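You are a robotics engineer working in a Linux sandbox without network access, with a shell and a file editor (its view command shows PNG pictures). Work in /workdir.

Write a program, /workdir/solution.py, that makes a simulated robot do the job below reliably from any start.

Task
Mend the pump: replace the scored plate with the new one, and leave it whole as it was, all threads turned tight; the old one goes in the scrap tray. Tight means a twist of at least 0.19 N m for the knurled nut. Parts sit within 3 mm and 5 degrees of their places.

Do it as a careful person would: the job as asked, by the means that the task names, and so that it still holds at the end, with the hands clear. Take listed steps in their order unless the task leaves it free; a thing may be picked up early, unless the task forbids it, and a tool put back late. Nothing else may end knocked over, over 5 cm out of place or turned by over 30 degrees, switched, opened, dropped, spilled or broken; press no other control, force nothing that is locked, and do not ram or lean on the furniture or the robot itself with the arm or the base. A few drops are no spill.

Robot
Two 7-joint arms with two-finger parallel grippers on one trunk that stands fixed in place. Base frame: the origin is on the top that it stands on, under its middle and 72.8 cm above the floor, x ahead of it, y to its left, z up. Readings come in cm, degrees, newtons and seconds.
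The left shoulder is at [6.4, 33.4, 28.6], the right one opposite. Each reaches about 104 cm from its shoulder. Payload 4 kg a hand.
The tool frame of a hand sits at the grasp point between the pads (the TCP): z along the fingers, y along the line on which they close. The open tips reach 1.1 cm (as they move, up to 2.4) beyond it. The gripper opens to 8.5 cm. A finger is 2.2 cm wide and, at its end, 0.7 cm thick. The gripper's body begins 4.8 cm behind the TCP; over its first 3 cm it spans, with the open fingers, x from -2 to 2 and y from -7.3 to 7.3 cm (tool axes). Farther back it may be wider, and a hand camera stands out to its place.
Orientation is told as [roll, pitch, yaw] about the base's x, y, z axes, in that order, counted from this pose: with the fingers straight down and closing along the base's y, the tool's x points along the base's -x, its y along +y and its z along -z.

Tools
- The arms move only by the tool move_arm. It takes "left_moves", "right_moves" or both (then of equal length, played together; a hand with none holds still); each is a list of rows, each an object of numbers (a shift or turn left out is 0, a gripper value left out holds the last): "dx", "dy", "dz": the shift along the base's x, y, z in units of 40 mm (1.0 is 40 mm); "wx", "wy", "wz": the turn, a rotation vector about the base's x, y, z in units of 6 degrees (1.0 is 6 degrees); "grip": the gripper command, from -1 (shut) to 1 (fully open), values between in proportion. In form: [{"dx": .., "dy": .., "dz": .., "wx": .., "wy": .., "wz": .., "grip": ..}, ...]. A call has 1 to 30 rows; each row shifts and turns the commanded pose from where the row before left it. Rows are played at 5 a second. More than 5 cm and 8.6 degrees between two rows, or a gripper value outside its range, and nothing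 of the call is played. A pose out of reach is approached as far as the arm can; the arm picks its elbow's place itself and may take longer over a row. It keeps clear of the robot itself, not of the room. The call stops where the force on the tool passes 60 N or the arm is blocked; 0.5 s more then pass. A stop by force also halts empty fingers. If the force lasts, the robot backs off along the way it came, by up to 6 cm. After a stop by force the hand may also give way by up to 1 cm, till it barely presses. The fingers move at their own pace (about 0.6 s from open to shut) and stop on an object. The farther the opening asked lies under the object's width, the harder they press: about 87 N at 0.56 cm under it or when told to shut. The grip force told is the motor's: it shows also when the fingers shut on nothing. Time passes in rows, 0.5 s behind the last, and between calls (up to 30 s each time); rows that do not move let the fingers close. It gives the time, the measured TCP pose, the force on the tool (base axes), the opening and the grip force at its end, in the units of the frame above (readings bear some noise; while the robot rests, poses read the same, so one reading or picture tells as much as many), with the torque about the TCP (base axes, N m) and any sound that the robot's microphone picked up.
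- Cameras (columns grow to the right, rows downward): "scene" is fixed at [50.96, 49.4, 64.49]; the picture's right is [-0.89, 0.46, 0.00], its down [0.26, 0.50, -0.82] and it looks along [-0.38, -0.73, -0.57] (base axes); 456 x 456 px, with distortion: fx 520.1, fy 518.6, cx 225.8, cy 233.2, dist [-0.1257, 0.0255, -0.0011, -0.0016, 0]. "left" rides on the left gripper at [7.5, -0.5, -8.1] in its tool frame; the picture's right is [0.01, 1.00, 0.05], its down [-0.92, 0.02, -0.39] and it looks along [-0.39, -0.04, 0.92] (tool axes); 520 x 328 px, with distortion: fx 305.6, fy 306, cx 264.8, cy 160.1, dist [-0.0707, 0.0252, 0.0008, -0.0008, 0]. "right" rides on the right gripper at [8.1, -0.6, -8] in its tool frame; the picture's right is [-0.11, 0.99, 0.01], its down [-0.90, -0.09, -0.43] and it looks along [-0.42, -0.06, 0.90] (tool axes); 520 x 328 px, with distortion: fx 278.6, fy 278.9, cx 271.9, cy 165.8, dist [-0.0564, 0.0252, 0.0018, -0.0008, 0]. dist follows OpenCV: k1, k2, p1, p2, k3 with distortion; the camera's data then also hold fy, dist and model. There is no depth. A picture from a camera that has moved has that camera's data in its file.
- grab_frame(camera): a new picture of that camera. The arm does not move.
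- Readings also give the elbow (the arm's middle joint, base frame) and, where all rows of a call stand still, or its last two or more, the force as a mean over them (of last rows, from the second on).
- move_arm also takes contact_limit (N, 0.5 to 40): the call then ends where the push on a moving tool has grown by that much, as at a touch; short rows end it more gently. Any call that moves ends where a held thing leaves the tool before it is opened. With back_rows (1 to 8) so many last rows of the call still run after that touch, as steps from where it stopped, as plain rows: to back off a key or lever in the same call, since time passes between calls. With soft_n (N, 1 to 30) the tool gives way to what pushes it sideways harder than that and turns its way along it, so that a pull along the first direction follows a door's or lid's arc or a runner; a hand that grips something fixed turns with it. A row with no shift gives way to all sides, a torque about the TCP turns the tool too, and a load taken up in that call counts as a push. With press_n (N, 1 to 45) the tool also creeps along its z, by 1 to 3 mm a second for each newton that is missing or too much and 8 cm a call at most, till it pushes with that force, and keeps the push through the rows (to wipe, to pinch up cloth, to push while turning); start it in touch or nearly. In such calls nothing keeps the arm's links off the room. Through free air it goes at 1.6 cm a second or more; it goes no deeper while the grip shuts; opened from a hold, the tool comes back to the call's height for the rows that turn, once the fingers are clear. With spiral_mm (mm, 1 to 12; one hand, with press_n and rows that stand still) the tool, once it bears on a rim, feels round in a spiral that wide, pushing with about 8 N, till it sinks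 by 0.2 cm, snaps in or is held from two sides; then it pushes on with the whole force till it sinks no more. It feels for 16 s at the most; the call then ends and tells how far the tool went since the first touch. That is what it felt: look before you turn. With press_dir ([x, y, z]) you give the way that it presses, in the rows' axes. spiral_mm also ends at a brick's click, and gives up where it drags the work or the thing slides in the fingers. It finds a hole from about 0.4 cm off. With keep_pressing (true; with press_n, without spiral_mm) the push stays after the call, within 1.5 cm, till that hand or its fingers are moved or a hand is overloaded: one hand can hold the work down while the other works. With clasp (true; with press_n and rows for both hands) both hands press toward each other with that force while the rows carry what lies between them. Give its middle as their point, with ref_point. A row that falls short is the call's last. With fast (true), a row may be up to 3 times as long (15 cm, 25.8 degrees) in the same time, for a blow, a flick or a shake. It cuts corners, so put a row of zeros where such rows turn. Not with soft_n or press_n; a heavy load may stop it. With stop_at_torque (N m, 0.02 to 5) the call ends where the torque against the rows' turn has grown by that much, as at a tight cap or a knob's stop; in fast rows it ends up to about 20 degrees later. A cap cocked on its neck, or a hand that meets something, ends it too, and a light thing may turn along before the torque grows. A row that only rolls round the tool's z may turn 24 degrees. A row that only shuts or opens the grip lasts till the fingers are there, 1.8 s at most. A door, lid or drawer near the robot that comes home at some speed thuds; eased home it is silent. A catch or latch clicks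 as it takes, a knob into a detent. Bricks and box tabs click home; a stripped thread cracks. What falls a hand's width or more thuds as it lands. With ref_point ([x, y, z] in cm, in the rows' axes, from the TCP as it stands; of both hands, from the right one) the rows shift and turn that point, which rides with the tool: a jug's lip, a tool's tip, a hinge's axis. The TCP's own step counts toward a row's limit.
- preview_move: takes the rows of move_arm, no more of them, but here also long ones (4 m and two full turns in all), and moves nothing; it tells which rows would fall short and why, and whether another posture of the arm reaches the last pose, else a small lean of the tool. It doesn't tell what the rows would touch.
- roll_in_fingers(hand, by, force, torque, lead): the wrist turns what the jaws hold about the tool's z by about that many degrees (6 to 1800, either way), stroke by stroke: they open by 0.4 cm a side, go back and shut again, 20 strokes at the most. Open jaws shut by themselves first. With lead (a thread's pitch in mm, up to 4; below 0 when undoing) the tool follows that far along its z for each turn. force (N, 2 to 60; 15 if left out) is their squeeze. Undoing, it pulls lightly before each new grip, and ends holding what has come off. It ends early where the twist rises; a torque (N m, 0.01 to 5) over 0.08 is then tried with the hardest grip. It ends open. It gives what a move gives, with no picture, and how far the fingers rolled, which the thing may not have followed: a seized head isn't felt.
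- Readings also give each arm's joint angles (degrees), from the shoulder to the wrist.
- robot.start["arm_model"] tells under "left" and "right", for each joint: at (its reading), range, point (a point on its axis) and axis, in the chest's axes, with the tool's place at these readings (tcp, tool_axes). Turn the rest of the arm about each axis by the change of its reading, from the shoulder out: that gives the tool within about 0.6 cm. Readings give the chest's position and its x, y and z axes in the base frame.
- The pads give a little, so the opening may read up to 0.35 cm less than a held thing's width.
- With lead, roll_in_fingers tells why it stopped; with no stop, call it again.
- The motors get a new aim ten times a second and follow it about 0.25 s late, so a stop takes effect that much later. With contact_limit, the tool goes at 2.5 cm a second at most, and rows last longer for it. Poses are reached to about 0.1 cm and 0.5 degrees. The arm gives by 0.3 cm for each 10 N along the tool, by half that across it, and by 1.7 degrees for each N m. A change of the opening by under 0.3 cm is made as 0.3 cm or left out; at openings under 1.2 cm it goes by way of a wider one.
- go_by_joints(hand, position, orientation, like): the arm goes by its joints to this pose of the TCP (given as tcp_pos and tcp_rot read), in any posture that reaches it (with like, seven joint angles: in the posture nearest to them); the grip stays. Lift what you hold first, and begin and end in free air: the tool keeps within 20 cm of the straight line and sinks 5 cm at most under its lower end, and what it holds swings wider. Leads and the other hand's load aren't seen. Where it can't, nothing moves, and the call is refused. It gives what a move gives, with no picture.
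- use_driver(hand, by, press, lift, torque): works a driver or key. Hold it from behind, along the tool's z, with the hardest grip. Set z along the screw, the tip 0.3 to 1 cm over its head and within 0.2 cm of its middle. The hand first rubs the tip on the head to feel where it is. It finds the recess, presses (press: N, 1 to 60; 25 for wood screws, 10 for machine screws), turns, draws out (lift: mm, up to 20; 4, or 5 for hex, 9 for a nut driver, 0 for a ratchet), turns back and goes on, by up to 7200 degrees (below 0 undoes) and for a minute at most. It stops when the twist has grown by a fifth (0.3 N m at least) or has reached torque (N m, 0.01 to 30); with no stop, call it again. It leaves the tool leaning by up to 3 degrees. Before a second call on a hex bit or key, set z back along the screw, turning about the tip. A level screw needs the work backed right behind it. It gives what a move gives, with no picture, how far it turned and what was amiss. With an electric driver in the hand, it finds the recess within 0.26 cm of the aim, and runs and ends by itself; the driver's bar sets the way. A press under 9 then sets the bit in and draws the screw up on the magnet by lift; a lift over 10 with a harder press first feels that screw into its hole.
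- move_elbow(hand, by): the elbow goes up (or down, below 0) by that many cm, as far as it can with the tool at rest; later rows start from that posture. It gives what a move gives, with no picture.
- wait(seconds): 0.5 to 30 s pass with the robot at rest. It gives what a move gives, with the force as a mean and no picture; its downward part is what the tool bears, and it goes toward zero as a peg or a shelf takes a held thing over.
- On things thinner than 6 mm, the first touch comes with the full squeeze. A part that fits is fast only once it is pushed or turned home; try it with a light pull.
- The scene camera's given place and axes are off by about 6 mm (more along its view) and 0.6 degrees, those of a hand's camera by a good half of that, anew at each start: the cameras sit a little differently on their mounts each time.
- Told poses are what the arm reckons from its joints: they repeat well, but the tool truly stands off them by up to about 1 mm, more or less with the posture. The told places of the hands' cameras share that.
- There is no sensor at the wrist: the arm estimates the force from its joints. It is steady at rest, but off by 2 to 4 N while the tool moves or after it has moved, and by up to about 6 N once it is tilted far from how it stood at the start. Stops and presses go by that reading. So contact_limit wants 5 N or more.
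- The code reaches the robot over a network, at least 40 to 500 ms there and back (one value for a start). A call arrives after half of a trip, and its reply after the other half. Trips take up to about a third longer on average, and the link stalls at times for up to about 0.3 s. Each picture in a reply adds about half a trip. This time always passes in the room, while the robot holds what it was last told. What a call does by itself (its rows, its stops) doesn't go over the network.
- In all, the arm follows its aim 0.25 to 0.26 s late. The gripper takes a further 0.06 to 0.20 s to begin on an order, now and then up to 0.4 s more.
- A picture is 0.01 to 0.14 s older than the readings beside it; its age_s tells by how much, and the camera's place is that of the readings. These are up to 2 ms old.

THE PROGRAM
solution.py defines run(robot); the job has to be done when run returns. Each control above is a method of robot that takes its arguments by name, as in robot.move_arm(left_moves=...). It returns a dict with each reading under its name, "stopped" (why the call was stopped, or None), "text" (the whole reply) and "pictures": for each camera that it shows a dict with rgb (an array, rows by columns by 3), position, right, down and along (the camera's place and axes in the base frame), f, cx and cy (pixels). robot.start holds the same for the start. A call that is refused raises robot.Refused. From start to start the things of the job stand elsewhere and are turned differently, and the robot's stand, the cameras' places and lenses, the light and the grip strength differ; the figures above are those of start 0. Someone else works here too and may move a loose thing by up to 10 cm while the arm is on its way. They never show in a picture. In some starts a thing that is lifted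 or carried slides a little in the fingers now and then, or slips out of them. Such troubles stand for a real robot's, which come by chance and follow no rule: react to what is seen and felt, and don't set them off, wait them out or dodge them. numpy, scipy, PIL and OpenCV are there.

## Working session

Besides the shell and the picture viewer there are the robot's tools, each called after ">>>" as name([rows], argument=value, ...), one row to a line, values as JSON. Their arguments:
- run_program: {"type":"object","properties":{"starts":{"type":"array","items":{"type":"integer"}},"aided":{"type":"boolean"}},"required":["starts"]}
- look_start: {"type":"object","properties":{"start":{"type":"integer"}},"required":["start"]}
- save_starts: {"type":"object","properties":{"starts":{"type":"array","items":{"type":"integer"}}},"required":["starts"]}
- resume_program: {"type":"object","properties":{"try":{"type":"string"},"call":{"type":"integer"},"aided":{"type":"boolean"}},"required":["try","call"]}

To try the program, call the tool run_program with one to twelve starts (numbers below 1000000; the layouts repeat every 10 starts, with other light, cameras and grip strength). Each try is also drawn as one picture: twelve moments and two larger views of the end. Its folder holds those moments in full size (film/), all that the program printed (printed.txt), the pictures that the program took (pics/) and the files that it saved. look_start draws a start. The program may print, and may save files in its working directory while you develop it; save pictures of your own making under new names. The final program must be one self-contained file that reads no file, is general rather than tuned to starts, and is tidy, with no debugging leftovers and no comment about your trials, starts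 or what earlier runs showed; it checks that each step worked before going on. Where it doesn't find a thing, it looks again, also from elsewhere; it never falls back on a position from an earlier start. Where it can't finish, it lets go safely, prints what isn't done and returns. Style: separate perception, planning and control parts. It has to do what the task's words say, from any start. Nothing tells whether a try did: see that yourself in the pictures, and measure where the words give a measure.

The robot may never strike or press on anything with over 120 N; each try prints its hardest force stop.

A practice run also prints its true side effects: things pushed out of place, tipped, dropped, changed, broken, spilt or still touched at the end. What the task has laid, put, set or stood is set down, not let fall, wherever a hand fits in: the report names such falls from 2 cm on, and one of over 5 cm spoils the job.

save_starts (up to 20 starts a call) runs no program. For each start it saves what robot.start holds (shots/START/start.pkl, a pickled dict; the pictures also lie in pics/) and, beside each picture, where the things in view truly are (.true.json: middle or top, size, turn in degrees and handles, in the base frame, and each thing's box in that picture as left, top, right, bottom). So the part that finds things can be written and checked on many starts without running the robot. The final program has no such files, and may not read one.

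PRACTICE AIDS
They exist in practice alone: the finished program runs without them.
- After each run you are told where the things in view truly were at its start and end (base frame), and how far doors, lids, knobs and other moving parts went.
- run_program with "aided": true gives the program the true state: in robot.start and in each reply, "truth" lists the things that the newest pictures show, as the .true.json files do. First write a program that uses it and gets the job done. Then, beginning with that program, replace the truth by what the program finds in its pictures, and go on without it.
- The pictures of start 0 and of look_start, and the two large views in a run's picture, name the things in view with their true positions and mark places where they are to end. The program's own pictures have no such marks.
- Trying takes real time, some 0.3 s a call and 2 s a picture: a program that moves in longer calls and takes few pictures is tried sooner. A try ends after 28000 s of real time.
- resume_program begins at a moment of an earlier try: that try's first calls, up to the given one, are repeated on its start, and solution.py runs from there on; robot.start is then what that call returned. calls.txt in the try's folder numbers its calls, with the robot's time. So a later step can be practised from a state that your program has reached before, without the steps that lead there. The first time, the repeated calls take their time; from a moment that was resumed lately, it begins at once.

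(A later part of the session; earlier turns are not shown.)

View /workdir/dev/a.png

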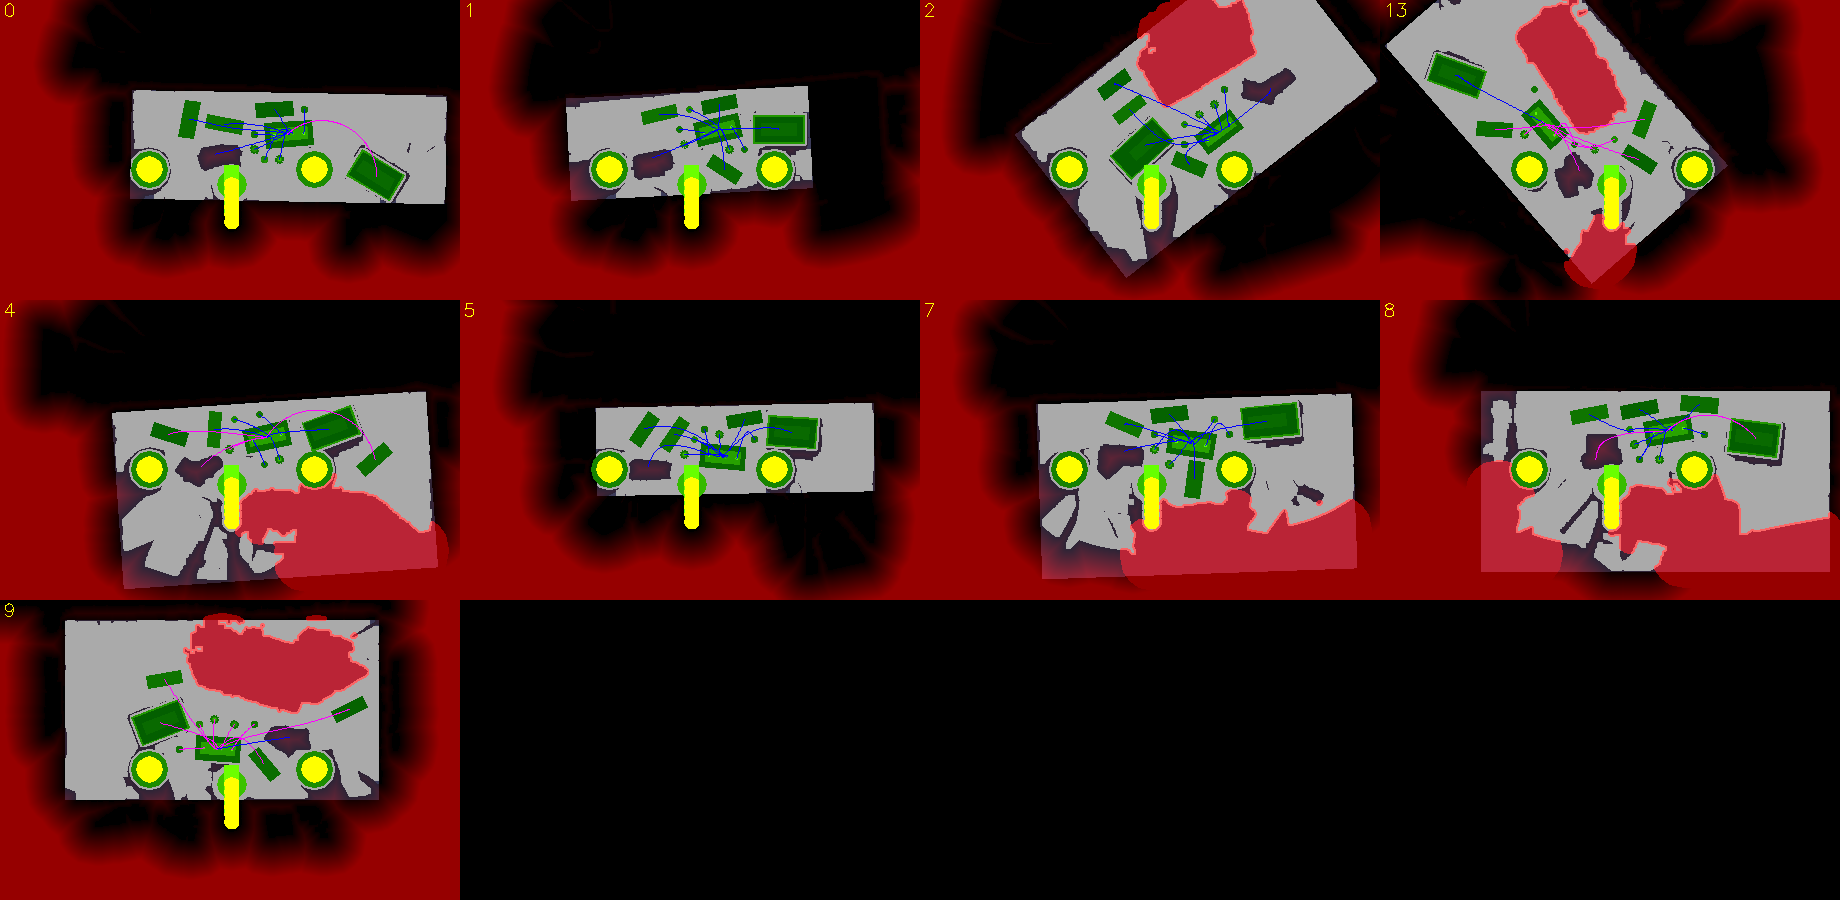

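```bash
cd /workdir && wc -l src/*.py && cat src/p4_plan.py
```

```text
   125 src/p0_base.py
   285 src/p1_shapes.py
   271 src/p2_see.py
   449 src/p3_scene.py
   365 src/p4_plan.py
   631 src/p5_control.py
   105 src/p6_job.py
  2231 total
# ======================================================================================
# Planning
# ======================================================================================
# Costs are weighed against each other as cm of travel; what can't be done costs infinitely much.

def ramp(value, easy, limit):
    """A cost that is nil up to the easy value, grows toward the limit, and is infinite past it."""
    share = (value - easy) / (limit - easy)
    return np.where(share > 1, np.inf, 20 * np.maximum(share, 0) ** 2)


def wrist_of(hand, tools):
    """The wrist's place from the shoulder."""
    return tools[..., :3, 3] - WRIST_TO_TCP * tools[..., :3, 2] - at_height(COLUMNS[hand], SHOULDER_LEVEL)


def twist_of(hand, tools):
    """The way that the hand's camera faces, from the way that the arm points."""
    return wrapped(heading(tools @ FINGERS_DOWN) - bearing(wrist_of(hand, tools)))


def posture_cost(hand, tools):
    """How near the arm comes to its limits, and to the trunk, with its elbow up."""
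    wrist = wrist_of(hand, tools)
    span, outward = length(wrist), unit(wrist[..., :2])
    kink = np.arccos(np.clip((FOREARM ** 2 + span ** 2 - UPPER_ARM ** 2) / (2 * FOREARM * span), -1, 1))
    slope = np.arcsin(wrist[..., 2] / span) - kink
    forearm = at_height(outward * np.cos(slope)[..., None], np.sin(slope))
    bend = np.degrees(np.arccos(np.clip((forearm * tools[..., :3, 2]).sum(-1), -1, 1)))
    other = sum(COLUMNS.values()) - COLUMNS[hand]
    to_pole, to_column = (length(place - outward * np.clip(outward @ place, 0, length(wrist[..., :2]))[..., None])
                          for place in (-COLUMNS[hand], other - COLUMNS[hand]))
    gripper = apply(tools, np.array([[2.0, 0.0, -9.0]]))[..., 0, :2] - other
    lean = tilt(tools @ FINGERS_DOWN)
    return (ramp(span, 29, 25.5) + ramp(span, 69.5, 72.3) + ramp(bend, 100, 114)
            + ramp(np.abs(twist_of(hand, tools)) + lean / 2, 135, 165) + ramp(np.abs(bearing(wrist)), 140, 170)
            + ramp(to_pole, 9, 5.5) + ramp(to_column, 14, 10.5) + ramp(length(gripper), 14.8, 13.8)
            + ramp(lean, 45, 62) + 0.3 * lean)


def finger_points(opening):
    """Points on the ends of the fingers, in the tool's frame."""
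    inner, tip = opening / 2, fingertip(opening)
    profile = [(inner, tip), (inner + 0.7, tip), (inner + 1.1, tip - 1.9), (inner + 1.55, tip - 2.9),
               (inner + 2.0, tip - 3.8), (inner + 2.6, tip - 4.4), (inner + 3.1, tip - 5.0)]
    return np.array([(x, side * y, z) for x in np.linspace(-1.1, 1.1, 4) for side in (-1, 1) for y, z in profile])


HAND_POINTS = np.vstack([  # the gripper's body, the camera, and the wrist
    at_height(lattice([-2.0, 2.0], np.linspace(-7.3, 7.3, 9)), -4.8).reshape(-1, 3),
    at_height(lattice(np.linspace(4.5, 10.3, 4), [-2.0, 0.0, 2.0]), -6.8).reshape(-1, 3),
    *[at_height(4.8 * direction(np.arange(0, 360, 45)), z) for z in (-9.0, -17.0, -26.0, -35.0)],
])
TO_TRUNK = Map.distance_to(Map.relief([ROBOT], 0) > 100)


def widened(layer, radius):
    size = 2 * round(radius / Map.STEP) + 1
    return cv2.dilate(layer, cv2.getStructuringElement(cv2.MORPH_ELLIPSE, (size, size)))


def headroom(layer, poses, points):
    """The least height of the points over the layer of a map, at each of the poses."""
    placed = apply(poses, points)
    return (placed[..., 2] - layer[Map.cells(placed)]).min(-1)


class Terrain:
    """What the tool has to keep clear of: the known things, and as much as unknown clutter could rise."""

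    def __init__(self, scene, without=(), ghosts=()):
        bench = scene.bench
        self.known = Map.relief([*scene.things(without), *ghosts, ROBOT], scene.level)
        self.near = widened(self.known, 0.8)
        self.clutter = scene.level + bench.heights
        self.tops = widened(np.where(self.known < 100, self.known, scene.level), 1.2)
        self.feared = np.maximum(self.tops, widened(self.clutter, 1.2))
        self.room = Map.distance_to(~bench.free | (self.known > scene.level + 0.1))
        self.inland = Map.distance_to(~bench.inside) - Map.distance_to(bench.inside)

    def cost(self, hand, tools, openings):
        """The cost of having the tool at each of these poses, with its fingers going between the openings."""
        costs = np.array(posture_cost(hand, tools))
        usable = np.isfinite(costs)
        fingers = np.vstack([finger_points(opening) for opening in openings])
        costs[usable] += (ramp(headroom(self.known, tools[usable], fingers), -0.1, -0.35)
                          + 5 * (headroom(self.near, tools[usable], fingers) < -0.35)
                          + ramp(headroom(self.near, tools[usable], HAND_POINTS), 1.2, 0.3)
                          + 4 * np.maximum(-headroom(self.clutter, tools[usable], HAND_POINTS), 0))
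        return costs

    def opening_at(self, tool, width):
        """How wide the fingers can stand at this pose, round something of this width."""
        roomy = widened(self.known, Map.STEP)
        gaps = [gap for gap in (1.6, 2.4) if headroom(roomy, tool, finger_points(width + gap)) > -0.1]
        return min(width + max(gaps, default=0.9), FULLY_OPEN)

    def above(self, tools, opening, load, wary=True):
        """The tool's poses, raised till the hand and its load are clear of the things; if wary, of clutter too."""
        points = np.vstack([finger_points(opening), HAND_POINTS, load])
        return shift(z=np.maximum(1.5 - headroom(self.feared if wary else self.tops, tools, points), 0)) @ tools

    def route(self, hand, start, goal, opening, load):
        """The tool's way to a goal: round the arm's own column, and over what stands between. A load stays low."""
        best, least = None, np.inf
        for bulge in disc_of_points(20, 6.6):
            tools = swing(hand, start, goal, bulge)
            if len(load):
                tools[1:-1, 2, 3] = 0
            heights = self.above(tools, opening, load)[:, 2, 3]
            tools[:, 2, 3] = ndimage.maximum_filter1d(ndimage.grey_closing(heights, 9), 3)
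            way = np.vstack([[start], tools, [goal]])
            gaps = TO_TRUNK[Map.cells(apply(tools, np.vstack([HAND_POINTS, load])))].min(1)
            cost = (length(np.diff(way[:, :3, 3], axis=0)).sum() + ramp(gaps, 3, 0.1)[1:-1].sum()
                    + posture_cost(hand, tools[2:-2]).max(initial=0)
                    + 0.1 * np.maximum(8 - self.inland[Map.cells(tools[:, :3, 3])], 0).sum())
            if cost < least:
                best, least = way, cost
        return best


def swing(hand, start, goal, bulge):
    """Close poses from the start to the goal as the arm's joints would pass them, but for a sideways bulge."""
    ends = np.array([start, goal])
    wrists, twists = wrist_of(hand, ends)[:, :2], twist_of(hand, ends)
    azimuths = bearing(wrists)
    leans = turn(z=-azimuths) @ ends @ FINGERS_DOWN @ turn(z=-twists)
    values = np.column_stack([length(wrists), azimuths, twists, ends[:, 2, 3],
                              Rotation.from_matrix(leans[:, :3, :3]).as_rotvec(degrees=True)])
    count = 3 + int(np.abs(values[1] - values[0]) @ [1, 1, 0.15, 0, 0.3, 0.3, 0] + 2 * length(bulge))
    radius, azimuth, twist, height, *lean = np.linspace(*values, count).T
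    tools = turn(z=azimuth) @ turn(*lean) @ turn(z=twist) @ FINGERS_DOWN
    wrists = COLUMNS[hand] + radius[:, None] * direction(azimuth) + np.outer(np.sin(np.linspace(0, np.pi, count)), bulge)
    tools[:, :3, 3] = at_height(wrists + WRIST_TO_TCP * tools[:, :2, 2], height)
    return tools


def grasps_of(part):
    """The ways to take the part, and their costs. The hand can lean about the line on which it closes."""
    design = part.design
    if part.is_round:
        level_spin = bearing(part.pose[2, :2]) if tilt(part.pose) > 5 else 0
        choices = level_spin + np.arange(0, 360, 15), [*range(-75, 76, 15), 90, -90, 135, -135], [0]
    else:
        choices = [0, 180], np.arange(-40, 41, 5), [0, 2, -2, 4, -4]
    spin, lean, along = np.array(list(itertools.product(*choices)), float).T
    sine, cosine = np.abs(np.sin(np.radians(lean))), np.cos(np.radians(lean))
    level = design.grip_level * part.scale + design.pinch * np.abs(cosine) + 1.1 * sine
    if part.is_round:
        level = np.minimum(level, design.grip_top * part.scale - 0.45)
    grasps = (shift(along, 0, level) @ turn(z=spin) @ turn(y=lean) @ FINGERS_DOWN
              @ shift(z=design.pinch - fingertip(part.width)))
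    return grasps, 0.7 * np.abs(lean) + 3 * along ** 2


@dataclass
class Move:
    """One carry of a part: by which hand, held how, and to where."""
    cost: float
    hand: str = None
    grasp: np.ndarray = None
    goal: np.ndarray = None
    place: str = None  # "seat", "tray" or "bench"


def cheapest(moves):
    return min(moves, key=lambda move: move.cost, default=Move(np.inf))


class Planner:
    """Chooses hands, grasps, viewpoints and places on the bench."""
    CHANGE_OF_HANDS, CHANGE_OF_GRASP, TURNED_ROUND = 25, 70, 120

    def __init__(self, scene):
        self.scene = scene
        self.reserved = {}  # room on the bench that is kept for a part
        self.refused = []  # poses that an arm turned out not to reach

    def costs(self, terrain, hand, tools, openings):
        costs = terrain.cost(hand, tools, openings)
        for other, pose in self.refused:
            alike = (length((tools - pose)[..., :2, 3]) < 3) & (length((tools - pose)[..., :3, 0]) < 0.4)
            costs = costs + 40 * alike * (other == hand)
        return costs

    def holding_costs(self, terrain, hand, part, tools):
        return self.costs(terrain, hand, tools, (part.width + 0.9,))

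    def bare_spot(self, hand, tool):
        """The tool's pose for a touch of the bare bench near the pump, with the fingers nearly shut."""
        terrain = Terrain(self.scene)
        places = Map.PLACES[::5, ::5][terrain.room[::5, ::5] > 0]
        facings = turn(z=bearing(places - COLUMNS[hand]) + twist_of(hand, tool))
        tools = shift(*places.T, self.scene.level + fingertip(3.0)) @ facings @ FINGERS_DOWN
        costs = (self.costs(terrain, hand, tools, (3.0,)) + length(places - self.scene.pump.centre[:2])
                 + ramp(terrain.room[Map.cells(places)], 8, 4))
        return tools[costs.argmin()]

    def viewpoint(self, hand, tool, mount, load, target, distance, facing=None):
        """The cost and the tool's pose of a look at the target, past any load; if it can be, from a given side."""
        aim = unit(np.array([0.55 * bool(len(load)), 0, 1]))
        facings = np.arange(0, 360, 15.0)
        leans = turn(*disc_of_points(38, 12.5).T)
        attitudes = (leans[:, None] @ turn(z=facings) @ FINGERS_DOWN).reshape(-1, 4, 4)
        terrain, options = Terrain(self.scene), []
        wanted = heading(tool @ FINGERS_DOWN) if facing is None else facing
        for farther in (0, 5, 12):
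            aimed_at = apply(attitudes @ mount, aim[None] * (distance + farther))[:, 0]
            tools = shift(*(target - aimed_at).T) @ attitudes
            raised = terrain.above(tools, FULLY_OPEN, load)[:, 2, 3] - tools[:, 2, 3]
            costs = (self.costs(terrain, hand, tools, (FULLY_OPEN,)) + 2 * farther + 6 * raised
                     + (0.04 if facing is None else 0.3) * np.abs(wrapped(heading(tools @ FINGERS_DOWN) - wanted)))
            options.append((costs.min(), tools[costs.argmin()]))
        return min(options, key=lambda option: option[0])

    def goals(self, part, place):
        """The poses that the part may end in, in its seat or in the tray, and their costs."""
        if place == "seat":
            poses = part.twins(self.scene.seat_of(part))
            return poses, self.TURNED_ROUND * (np.arange(len(poses)) > 0) * (not part.is_nut)
        tray = self.scene.tray
        x, y, yaw, half_turn = np.array(list(itertools.product(range(-2, 3), (-0.5, 0, 0.5), (-6, 0, 6), (0, 180)))).T
        poses = shift(x, y, TRAY_WALL) @ turn(z=yaw + half_turn)
        leeway = (tray.shape.corners.max(0) - np.abs(apply(poses, part.shape.corners)))[..., :2].min((1, 2))
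        return tray.pose @ poses, ramp(leeway, 2.5, 1.0) + np.abs(x) + 4 * np.abs(y) + 0.5 * np.abs(yaw)

    def berths(self, part, terrain, near):
        """Poses on the free bench for the part, and their costs. One that is upside down is laid on its side first."""
        attitudes = turn(z=np.arange(0, 360, 30 if part.is_round else 15) + heading(part.pose))
        if tilt(part.pose) > 140 and part.is_round:
            attitudes = standing(part.shape, attitudes @ turn(y=part.design.tipped[0]))
        places = Map.PLACES[::5, ::5][terrain.room[::5, ::5] > 3]
        haul, brink = (1.0, 20) if part.is_round else (0.5, 10)  # what can roll stays near, and well inland
        costs = (haul * sum(length(places - point[:2]) for point in near)
                 + np.maximum(brink - terrain.inland[Map.cells(places)], 0)
                 + np.maximum(10 - TO_TRUNK[Map.cells(places)], 0) + 2 * np.maximum(COLUMNS["left"][0] - places[:, 0], 0))
        poses = shift(*places.T, self.scene.level)[:, None] @ attitudes
        room = np.column_stack([terrain.room[Map.cells(places[:, None] + hull[:, :2])].min(1)
                                for hull in apply(attitudes, part.shape.hull)])
        costs = (costs[:, None] + ramp(room, 5, 1.5)).ravel()
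        usable = np.argsort(costs)[:np.isfinite(costs).sum()]
        return poses.reshape(-1, 4, 4)[usable], costs[usable]

    def move(self, part, place, hand_in_use, grasp=None, gone=()):
        """The next carry that brings the part toward a place; by way of the bench, if one grasp won't do.

        A part that is already held comes with its grasp. For a later carry, some things will be gone.
        """
        ghosts = [ghost for other, ghost in self.reserved.items() if other is not part]
        terrain = Terrain(self.scene, [part, *gone])
        grasps, grasp_costs = grasps_of(part)
        if grasp is None:
            departures = {hand: shortlist(grasps, grasp_costs + self.CHANGE_OF_HANDS * (hand != hand_in_use)
                                          + self.holding_costs(terrain, hand, part, part.pose @ grasps))
                          for hand in COLUMNS}
        else:
            departures = {hand_in_use: (grasp[None], np.zeros(1))}
        best, arrivals, near = Move(np.inf), None, [part.centre]
        if place != "bench" and tilt(part.pose) < 40:
            goals, goal_costs = shortlist(*self.goals(part, place), 90)
            best = cheapest(self.carries(terrain, part, departures, goals, goal_costs, place))
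            arrivals = {hand: shortlist(grasps, grasp_costs + self.CHANGE_OF_GRASP + (
                self.holding_costs(terrain, hand, part, goals[:, None] @ grasps) + goal_costs[:, None]).min(0))
                for hand in COLUMNS}
            near.append(goals[0, :3, 3])
        for kept_free in (ghosts, []):
            if best.cost > (self.CHANGE_OF_GRASP if kept_free is ghosts else 1000):
                berths = self.berths(part, Terrain(self.scene, [part], kept_free), near)
                best = cheapest([best, self.by_bench(terrain, part, departures, *berths, arrivals)])
        return best

    def carries(self, terrain, part, departures, goals, goal_costs, place):
        """The best carry to each of the goals."""
        moves = [[Move(np.inf)] for _ in goals]
        for hand, (grasps, grasp_costs) in departures.items():
            costs = self.holding_costs(terrain, hand, part, goals[:, None] @ grasps) + grasp_costs + goal_costs[:, None]
            for options, goal, row in zip(moves, goals, costs):
                options.append(Move(row.min(), hand, grasps[row.argmin()], goal, place))
        return [cheapest(options) for options in moves]

    def by_bench(self, terrain, part, departures, berths, berth_costs, arrivals):
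        """The best carry to a berth from where one of the arrivals, if any are given, can take the part on."""
        best = Move(np.inf)
        unavoidable = sum(min(costs[0] for _, costs in leg.values()) for leg in (departures, arrivals) if leg)
        for first in range(0, len(berths), 200):
            goals, costs = berths[first:first + 200], berth_costs[first:first + 200]
            if costs[0] + unavoidable >= best.cost:
                break
            if arrivals:
                costs = np.array([move.cost for move in self.carries(terrain, part, arrivals, goals, costs, "bench")])
            best = cheapest([best, *self.carries(terrain, part, departures, goals, costs, "bench")])
        return best

    def reserve(self, errands, hand):
        """Keep room on the bench for the parts that will need it on their way. Tells whether there is a way for all."""
        self.reserved.clear()
        moves = []
        for part, place in errands:
            moves.append(self.move(part, place, hand, gone=self.scene.parts_that_are("seated")))
            if moves[-1].place == "bench":
                fingers = [] if part.is_round else [block(3, part.width + 4, 0, 1, "grey")]
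                self.reserved[part] = Thing(part.name, Shape(part.shape.solids + fingers), moves[-1].goal)
        return all(np.isfinite(move.cost) for move in moves)

    def strokes(self, terrain, hand, nut, pose):
        """The tool's poses along the longest turn that a hand can give a nut at this pose, anticlockwise."""
        facings = bearing(pose[:2, 3] - COLUMNS[hand]) + np.arange(-150, 151, 6)
        height = nut.design.grip_level * nut.scale + fingertip(nut.width)
        tools = shift(*pose[:3, 3] + UP * height) @ turn(z=facings) @ FINGERS_DOWN
        runs = ndimage.label(self.holding_costs(terrain, hand, nut, tools) < 35)[0]
        tools = tools[runs == 1 + np.bincount(runs, minlength=2)[1:].argmax()]
        spare = max(len(tools) - 41, 0) // 2
        return tools[spare:spare + 41]

    def station_cost(self, terrain, hand, pose):
        """How awkward it would be for one hand to work upright on the pump at this pose."""
        cost = 0
        for part in map(self.scene.parts.get, ("first nut", "second nut", "scored plate")):
            if part.is_nut:
                tools = self.strokes(terrain, hand, part, pose @ part.seat)
                cost += ramp(len(tools), 30, 15)
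            else:
                tools = pose @ part.seat @ shortlist(*grasps_of(part), 2)[0]
            lifted = shift(z=[0, 9])[:, None] @ tools
            cost += self.holding_costs(terrain, hand, part, lifted).max(0).min(initial=np.inf)
        return cost

    def station(self):
        """The hand that is to work on the pump, and where the pump should stand for it."""
        pump = self.scene.pump
        terrain = Terrain(self.scene, [pump, *self.scene.parts_that_are("seated")])
        changes = sorted(itertools.product(disc_of_points(12, 1.5), range(-45, 46, 15)),
                         key=lambda change: 2 * length(change[0]) + 0.3 * abs(change[1]))
        best = Move(np.inf)
        for offset, yaw in changes:
            pose, effort = shift(*offset) @ pump.pose @ turn(z=yaw), 2 * length(offset) + 0.3 * abs(yaw)
            effort += 20 * (effort > 0)
            if effort >= best.cost:
                break
            option = cheapest(Move(effort + self.station_cost(terrain, hand, pose), hand, goal=pose) for hand in COLUMNS)
            if option.cost < best.cost and (not effort or self.slide(terrain, pose, option.hand).cost < np.inf):
                best = option
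        return best

    def slide(self, terrain, goal, hand_in_use):
        """How to slide the closed pump to a pose by its cover, if the bench is free along the way."""
        pump, cover = self.scene.pump, self.scene.parts["cover"]
        poses = between(pump.pose, goal, np.linspace(0, 1, 6))
        room = terrain.room[Map.cells(apply(poses, pump.shape.hull))].min(1)
        if room.min() < min(room[0], 2) - 0.5:
            return Move(np.inf)
        grasps, grasp_costs = grasps_of(cover)
        options = []
        for hand in COLUMNS:
            costs = self.holding_costs(terrain, hand, cover, (poses @ cover.seat)[:, None] @ grasps).max(0) + grasp_costs
            options.append(Move(costs.min() + self.CHANGE_OF_HANDS * (hand != hand_in_use), hand,
                                grasps[costs.argmin()], goal))
        return cheapest(options)


def shortlist(poses, costs, count=30):
    best = np.argsort(costs, kind="stable")[:max(1, min(count, np.isfinite(costs).sum()))]
    return poses[best], costs[best]
```

```bash
cd /workdir && cat src/p0_base.py && cat dev/simplan.py
```

```text
"""Mend the gear pump: strip it, scrap the scored plate, and rebuild it round the new one.

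The file has five parts: the shapes of the things, perception, planning, control, and the job.
Lengths are in cm and angles in degrees. A pose is a 4 x 4 matrix, in the base frame unless said
otherwise. A grasp is the tool's pose in the frame of the thing that it holds.
"""
import contextlib
import itertools
from dataclasses import dataclass, replace
from functools import cached_property

import cv2
import numpy as np
from scipy import ndimage
from scipy.optimize import least_squares
from scipy.spatial.transform import Rotation


# ======================================================================================
# Geometry
# ======================================================================================

UP = np.array([0.0, 0.0, 1.0])
SQUARE = np.array([[1.0, 1.0], [-1.0, 1.0], [-1.0, -1.0], [1.0, -1.0]])
FINGERS_DOWN = np.diag([1.0, -1.0, -1.0, 1.0])  # the tool upright, its camera toward +x


def shift(x=0.0, y=0.0, z=0.0):
    """A translation; arrays give a stack of them."""
    offset = np.stack(np.broadcast_arrays(x, y, z), -1)
    pose = np.tile(np.eye(4), offset.shape[:-1] + (1, 1))
    pose[..., :3, 3] = offset
    return pose


def turn(x=0.0, y=0.0, z=0.0):
    """The rotation with this rotation vector; arrays give a stack of them."""
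    vector = np.stack(np.broadcast_arrays(x, y, z), -1)
    pose = np.tile(np.eye(4), vector.shape[:-1] + (1, 1))
    matrices = Rotation.from_rotvec(vector.reshape(-1, 3), degrees=True).as_matrix()
    pose[..., :3, :3] = matrices.reshape(vector.shape[:-1] + (3, 3))
    return pose


def frame(axes, origin):
    pose = shift(*origin)
    pose[:3, :3] = axes
    return pose


def inverse(pose):
    return np.linalg.inv(pose)


def apply(pose, points):
    """The points as the pose, or each of a stack of poses, places them."""
    return points @ np.swapaxes(pose[..., :3, :3], -1, -2) + pose[..., None, :3, 3]


def nudged(pose, change):
    """The pose shifted and turned by six values in its own axes."""
    return pose @ shift(*change[:3]) @ turn(*change[3:6])


def rotation_between(start, end):
    return Rotation.from_matrix(end[:3, :3] @ start[:3, :3].T).as_rotvec(degrees=True)


def difference(start, end):
    """How far two poses lie apart, and by what angle."""
    return length(end[:3, 3] - start[:3, 3]), length(rotation_between(start, end))


def between(start, end, shares):
    """Poses on the straight way from one pose to another."""
    poses = turn(*np.outer(rotation_between(start, end), shares)) @ start
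    poses[:, :3, 3] = start[:3, 3] + np.outer(shares, end[:3, 3] - start[:3, 3])
    return poses


def length(vectors):
    return np.linalg.norm(vectors, axis=-1)


def unit(vectors):
    return vectors / np.maximum(length(vectors), 1e-9)[..., None]


def direction(angles):
    return np.stack([np.cos(np.radians(angles)), np.sin(np.radians(angles))], -1)


def bearing(vectors):
    return np.degrees(np.arctan2(vectors[..., 1], vectors[..., 0]))


def wrapped(angles):
    return (angles + 180) % 360 - 180


def heading(pose):
    """The turn about the vertical that is left when the pose is set upright."""
    return np.degrees(np.arctan2(pose[..., 1, 0] - pose[..., 0, 1], pose[..., 0, 0] + pose[..., 1, 1]))


def tilt(pose):
    return np.degrees(np.arccos(np.clip(pose[..., 2, 2], -1, 1)))


def at_height(points, z):
    return np.concatenate([points, np.broadcast_to(z, points.shape[:-1])[..., None]], -1)


def lattice(xs, ys):
    return np.stack(np.meshgrid(xs, ys, indexing="ij"), -1)


def disc_of_points(radius, step):
    """Lattice points within the radius, the nearest to the middle first."""
    ticks = np.arange(-(radius // step), radius // step + 1) * step
    points = lattice(ticks, ticks).reshape(-1, 2)
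    points = points[length(points) <= radius + 1e-6]
    return points[np.argsort(length(points), kind="stable")]


import sys; sys.path.insert(0,'/workdir/dev')
from dv import *
def states(run): return sorted(glob.glob(run+'/state_*.pkl'),key=lambda f:int(f.split('_')[-1][:-4]))
def mapimg(sc,ways=(),label=''):
    t=Terrain(sc); im=np.zeros(Map.SIZE+(3,),np.uint8); im[sc.bench.inside]=(90,60,60); im[sc.bench.free]=(170,170,170)
    c=t.clutter>sc.level; im[c]=np.clip(im[c]*0.6+(t.clutter[c]-sc.level)[:,None]*[0,0,5],0,255)
    k=t.known>sc.level+0.05; im[k]=np.clip([0,90,0]+(t.known[k]-sc.level)[:,None]*[0,18,10],0,255)
    for w,h in ways: cv2.polylines(im,[np.stack(Map.cells(w[:,:3,3])[::-1],-1).astype(np.int32)],False,(255,0,0) if h=='left' else (255,0,255),1)
    im=np.ascontiguousarray(im[10:310,60:520][::-1,::-1]); cv2.putText(im,label,(3,16),0,0.6,(0,255,255),1); return im
def simulate(rep,verbose=True):
    sc,pl=rep.scene,rep.planner; pl.reserved={}; pl.refused=[]; t0=time.time()
    st=pl.station(); out=[f"station {st.cost:.0f} {st.hand} d={np.round(difference(st.goal,sc.pump.pose),1) if st.hand else ''}"]
    if st.hand: sc.stand_pump(st.goal)
    hand=st.hand or 'left'; ways=[]; tool=None; img=None; ok=True
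    rep.reserve_room(hand)
    for n,place in [(n,'bench') for n in STRIP_ORDER]+[('scored plate','tray')]+[(n,'seat') for n in ['new plate',*STRIP_ORDER[::-1]]]:
        p=sc.parts[n]; o=n.split()[0][:4]+':'
        if place=='seat': pl.reserved.clear()
        for k in range(3):
            m=pl.move(p,place,hand)
            if not np.isfinite(m.cost): o+='INF'; ok=False; break
            a=Terrain(sc).above(shift(z=3.5)@p.pose@m.grasp,p.width+2,NO_LOAD,False)
            if tool is not None and m.hand==hand and Terrain(sc).route(hand,tool,a,p.width+2,NO_LOAD) is None: o+='NOWAY0'; ok=False
            hand=m.hand; p.state='held'; load=apply(inverse(m.grasp),p.shape.hull); a=Terrain(sc).above(p.pose@m.grasp,p.width,load,False); l0=tilt(a@FINGERS_DOWN); p.pose=a@inverse(m.grasp)
            m2=pl.move(p,place,hand,m.grasp)
            if not np.isfinite(m2.cost): o+='INF2'; ok=False; break
            T_=Terrain(sc); b=T_.above(m2.goal@m.grasp,p.width,load,False); w=T_.route(hand,a,b,p.width,load)
            if w is None: o+='NOWAY'; ok=False
            elif place!='seat' or n=='new plate': ways.append((w,hand))
            l1=tilt(b@FINGERS_DOWN); o+=f"{hand[0]}{m.cost:.0f}"+(f"({l0:.0f},{l1:.0f})" if max(l0,l1)>1 else '')+(f"^{w[:,2,3].max():.0f}" if w is not None and w[:,2,3].max()>17 else '')
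            p.pose=m2.goal; p.state='seated' if m2.place=='seat' else 'loose'; tool=Terrain(sc).above(shift(z=3.5)@m2.goal@m.grasp,p.width+2,NO_LOAD,False)
            if m2.place==place: break
            o+='>'
        pl.reserved.pop(p,None); out.append(o)
        if n=='new plate': img=mapimg(sc,ways)
    if verbose: print(' '.join(out),f'{time.time()-t0:.0f}s')
    return ok,img
if __name__=='__main__':
    ims=[]
    for s in sys.argv[2:]:
        rep=shim.restore(states(f'runs/{sys.argv[1]}_start{s}')[2]); print(s,end=' ')
        ok,im=simulate(rep); cv2.putText(im,s,(3,16),0,0.6,(0,255,255),1); ims.append(im)
    mont(ims,4 if len(ims)>6 else 3)
```

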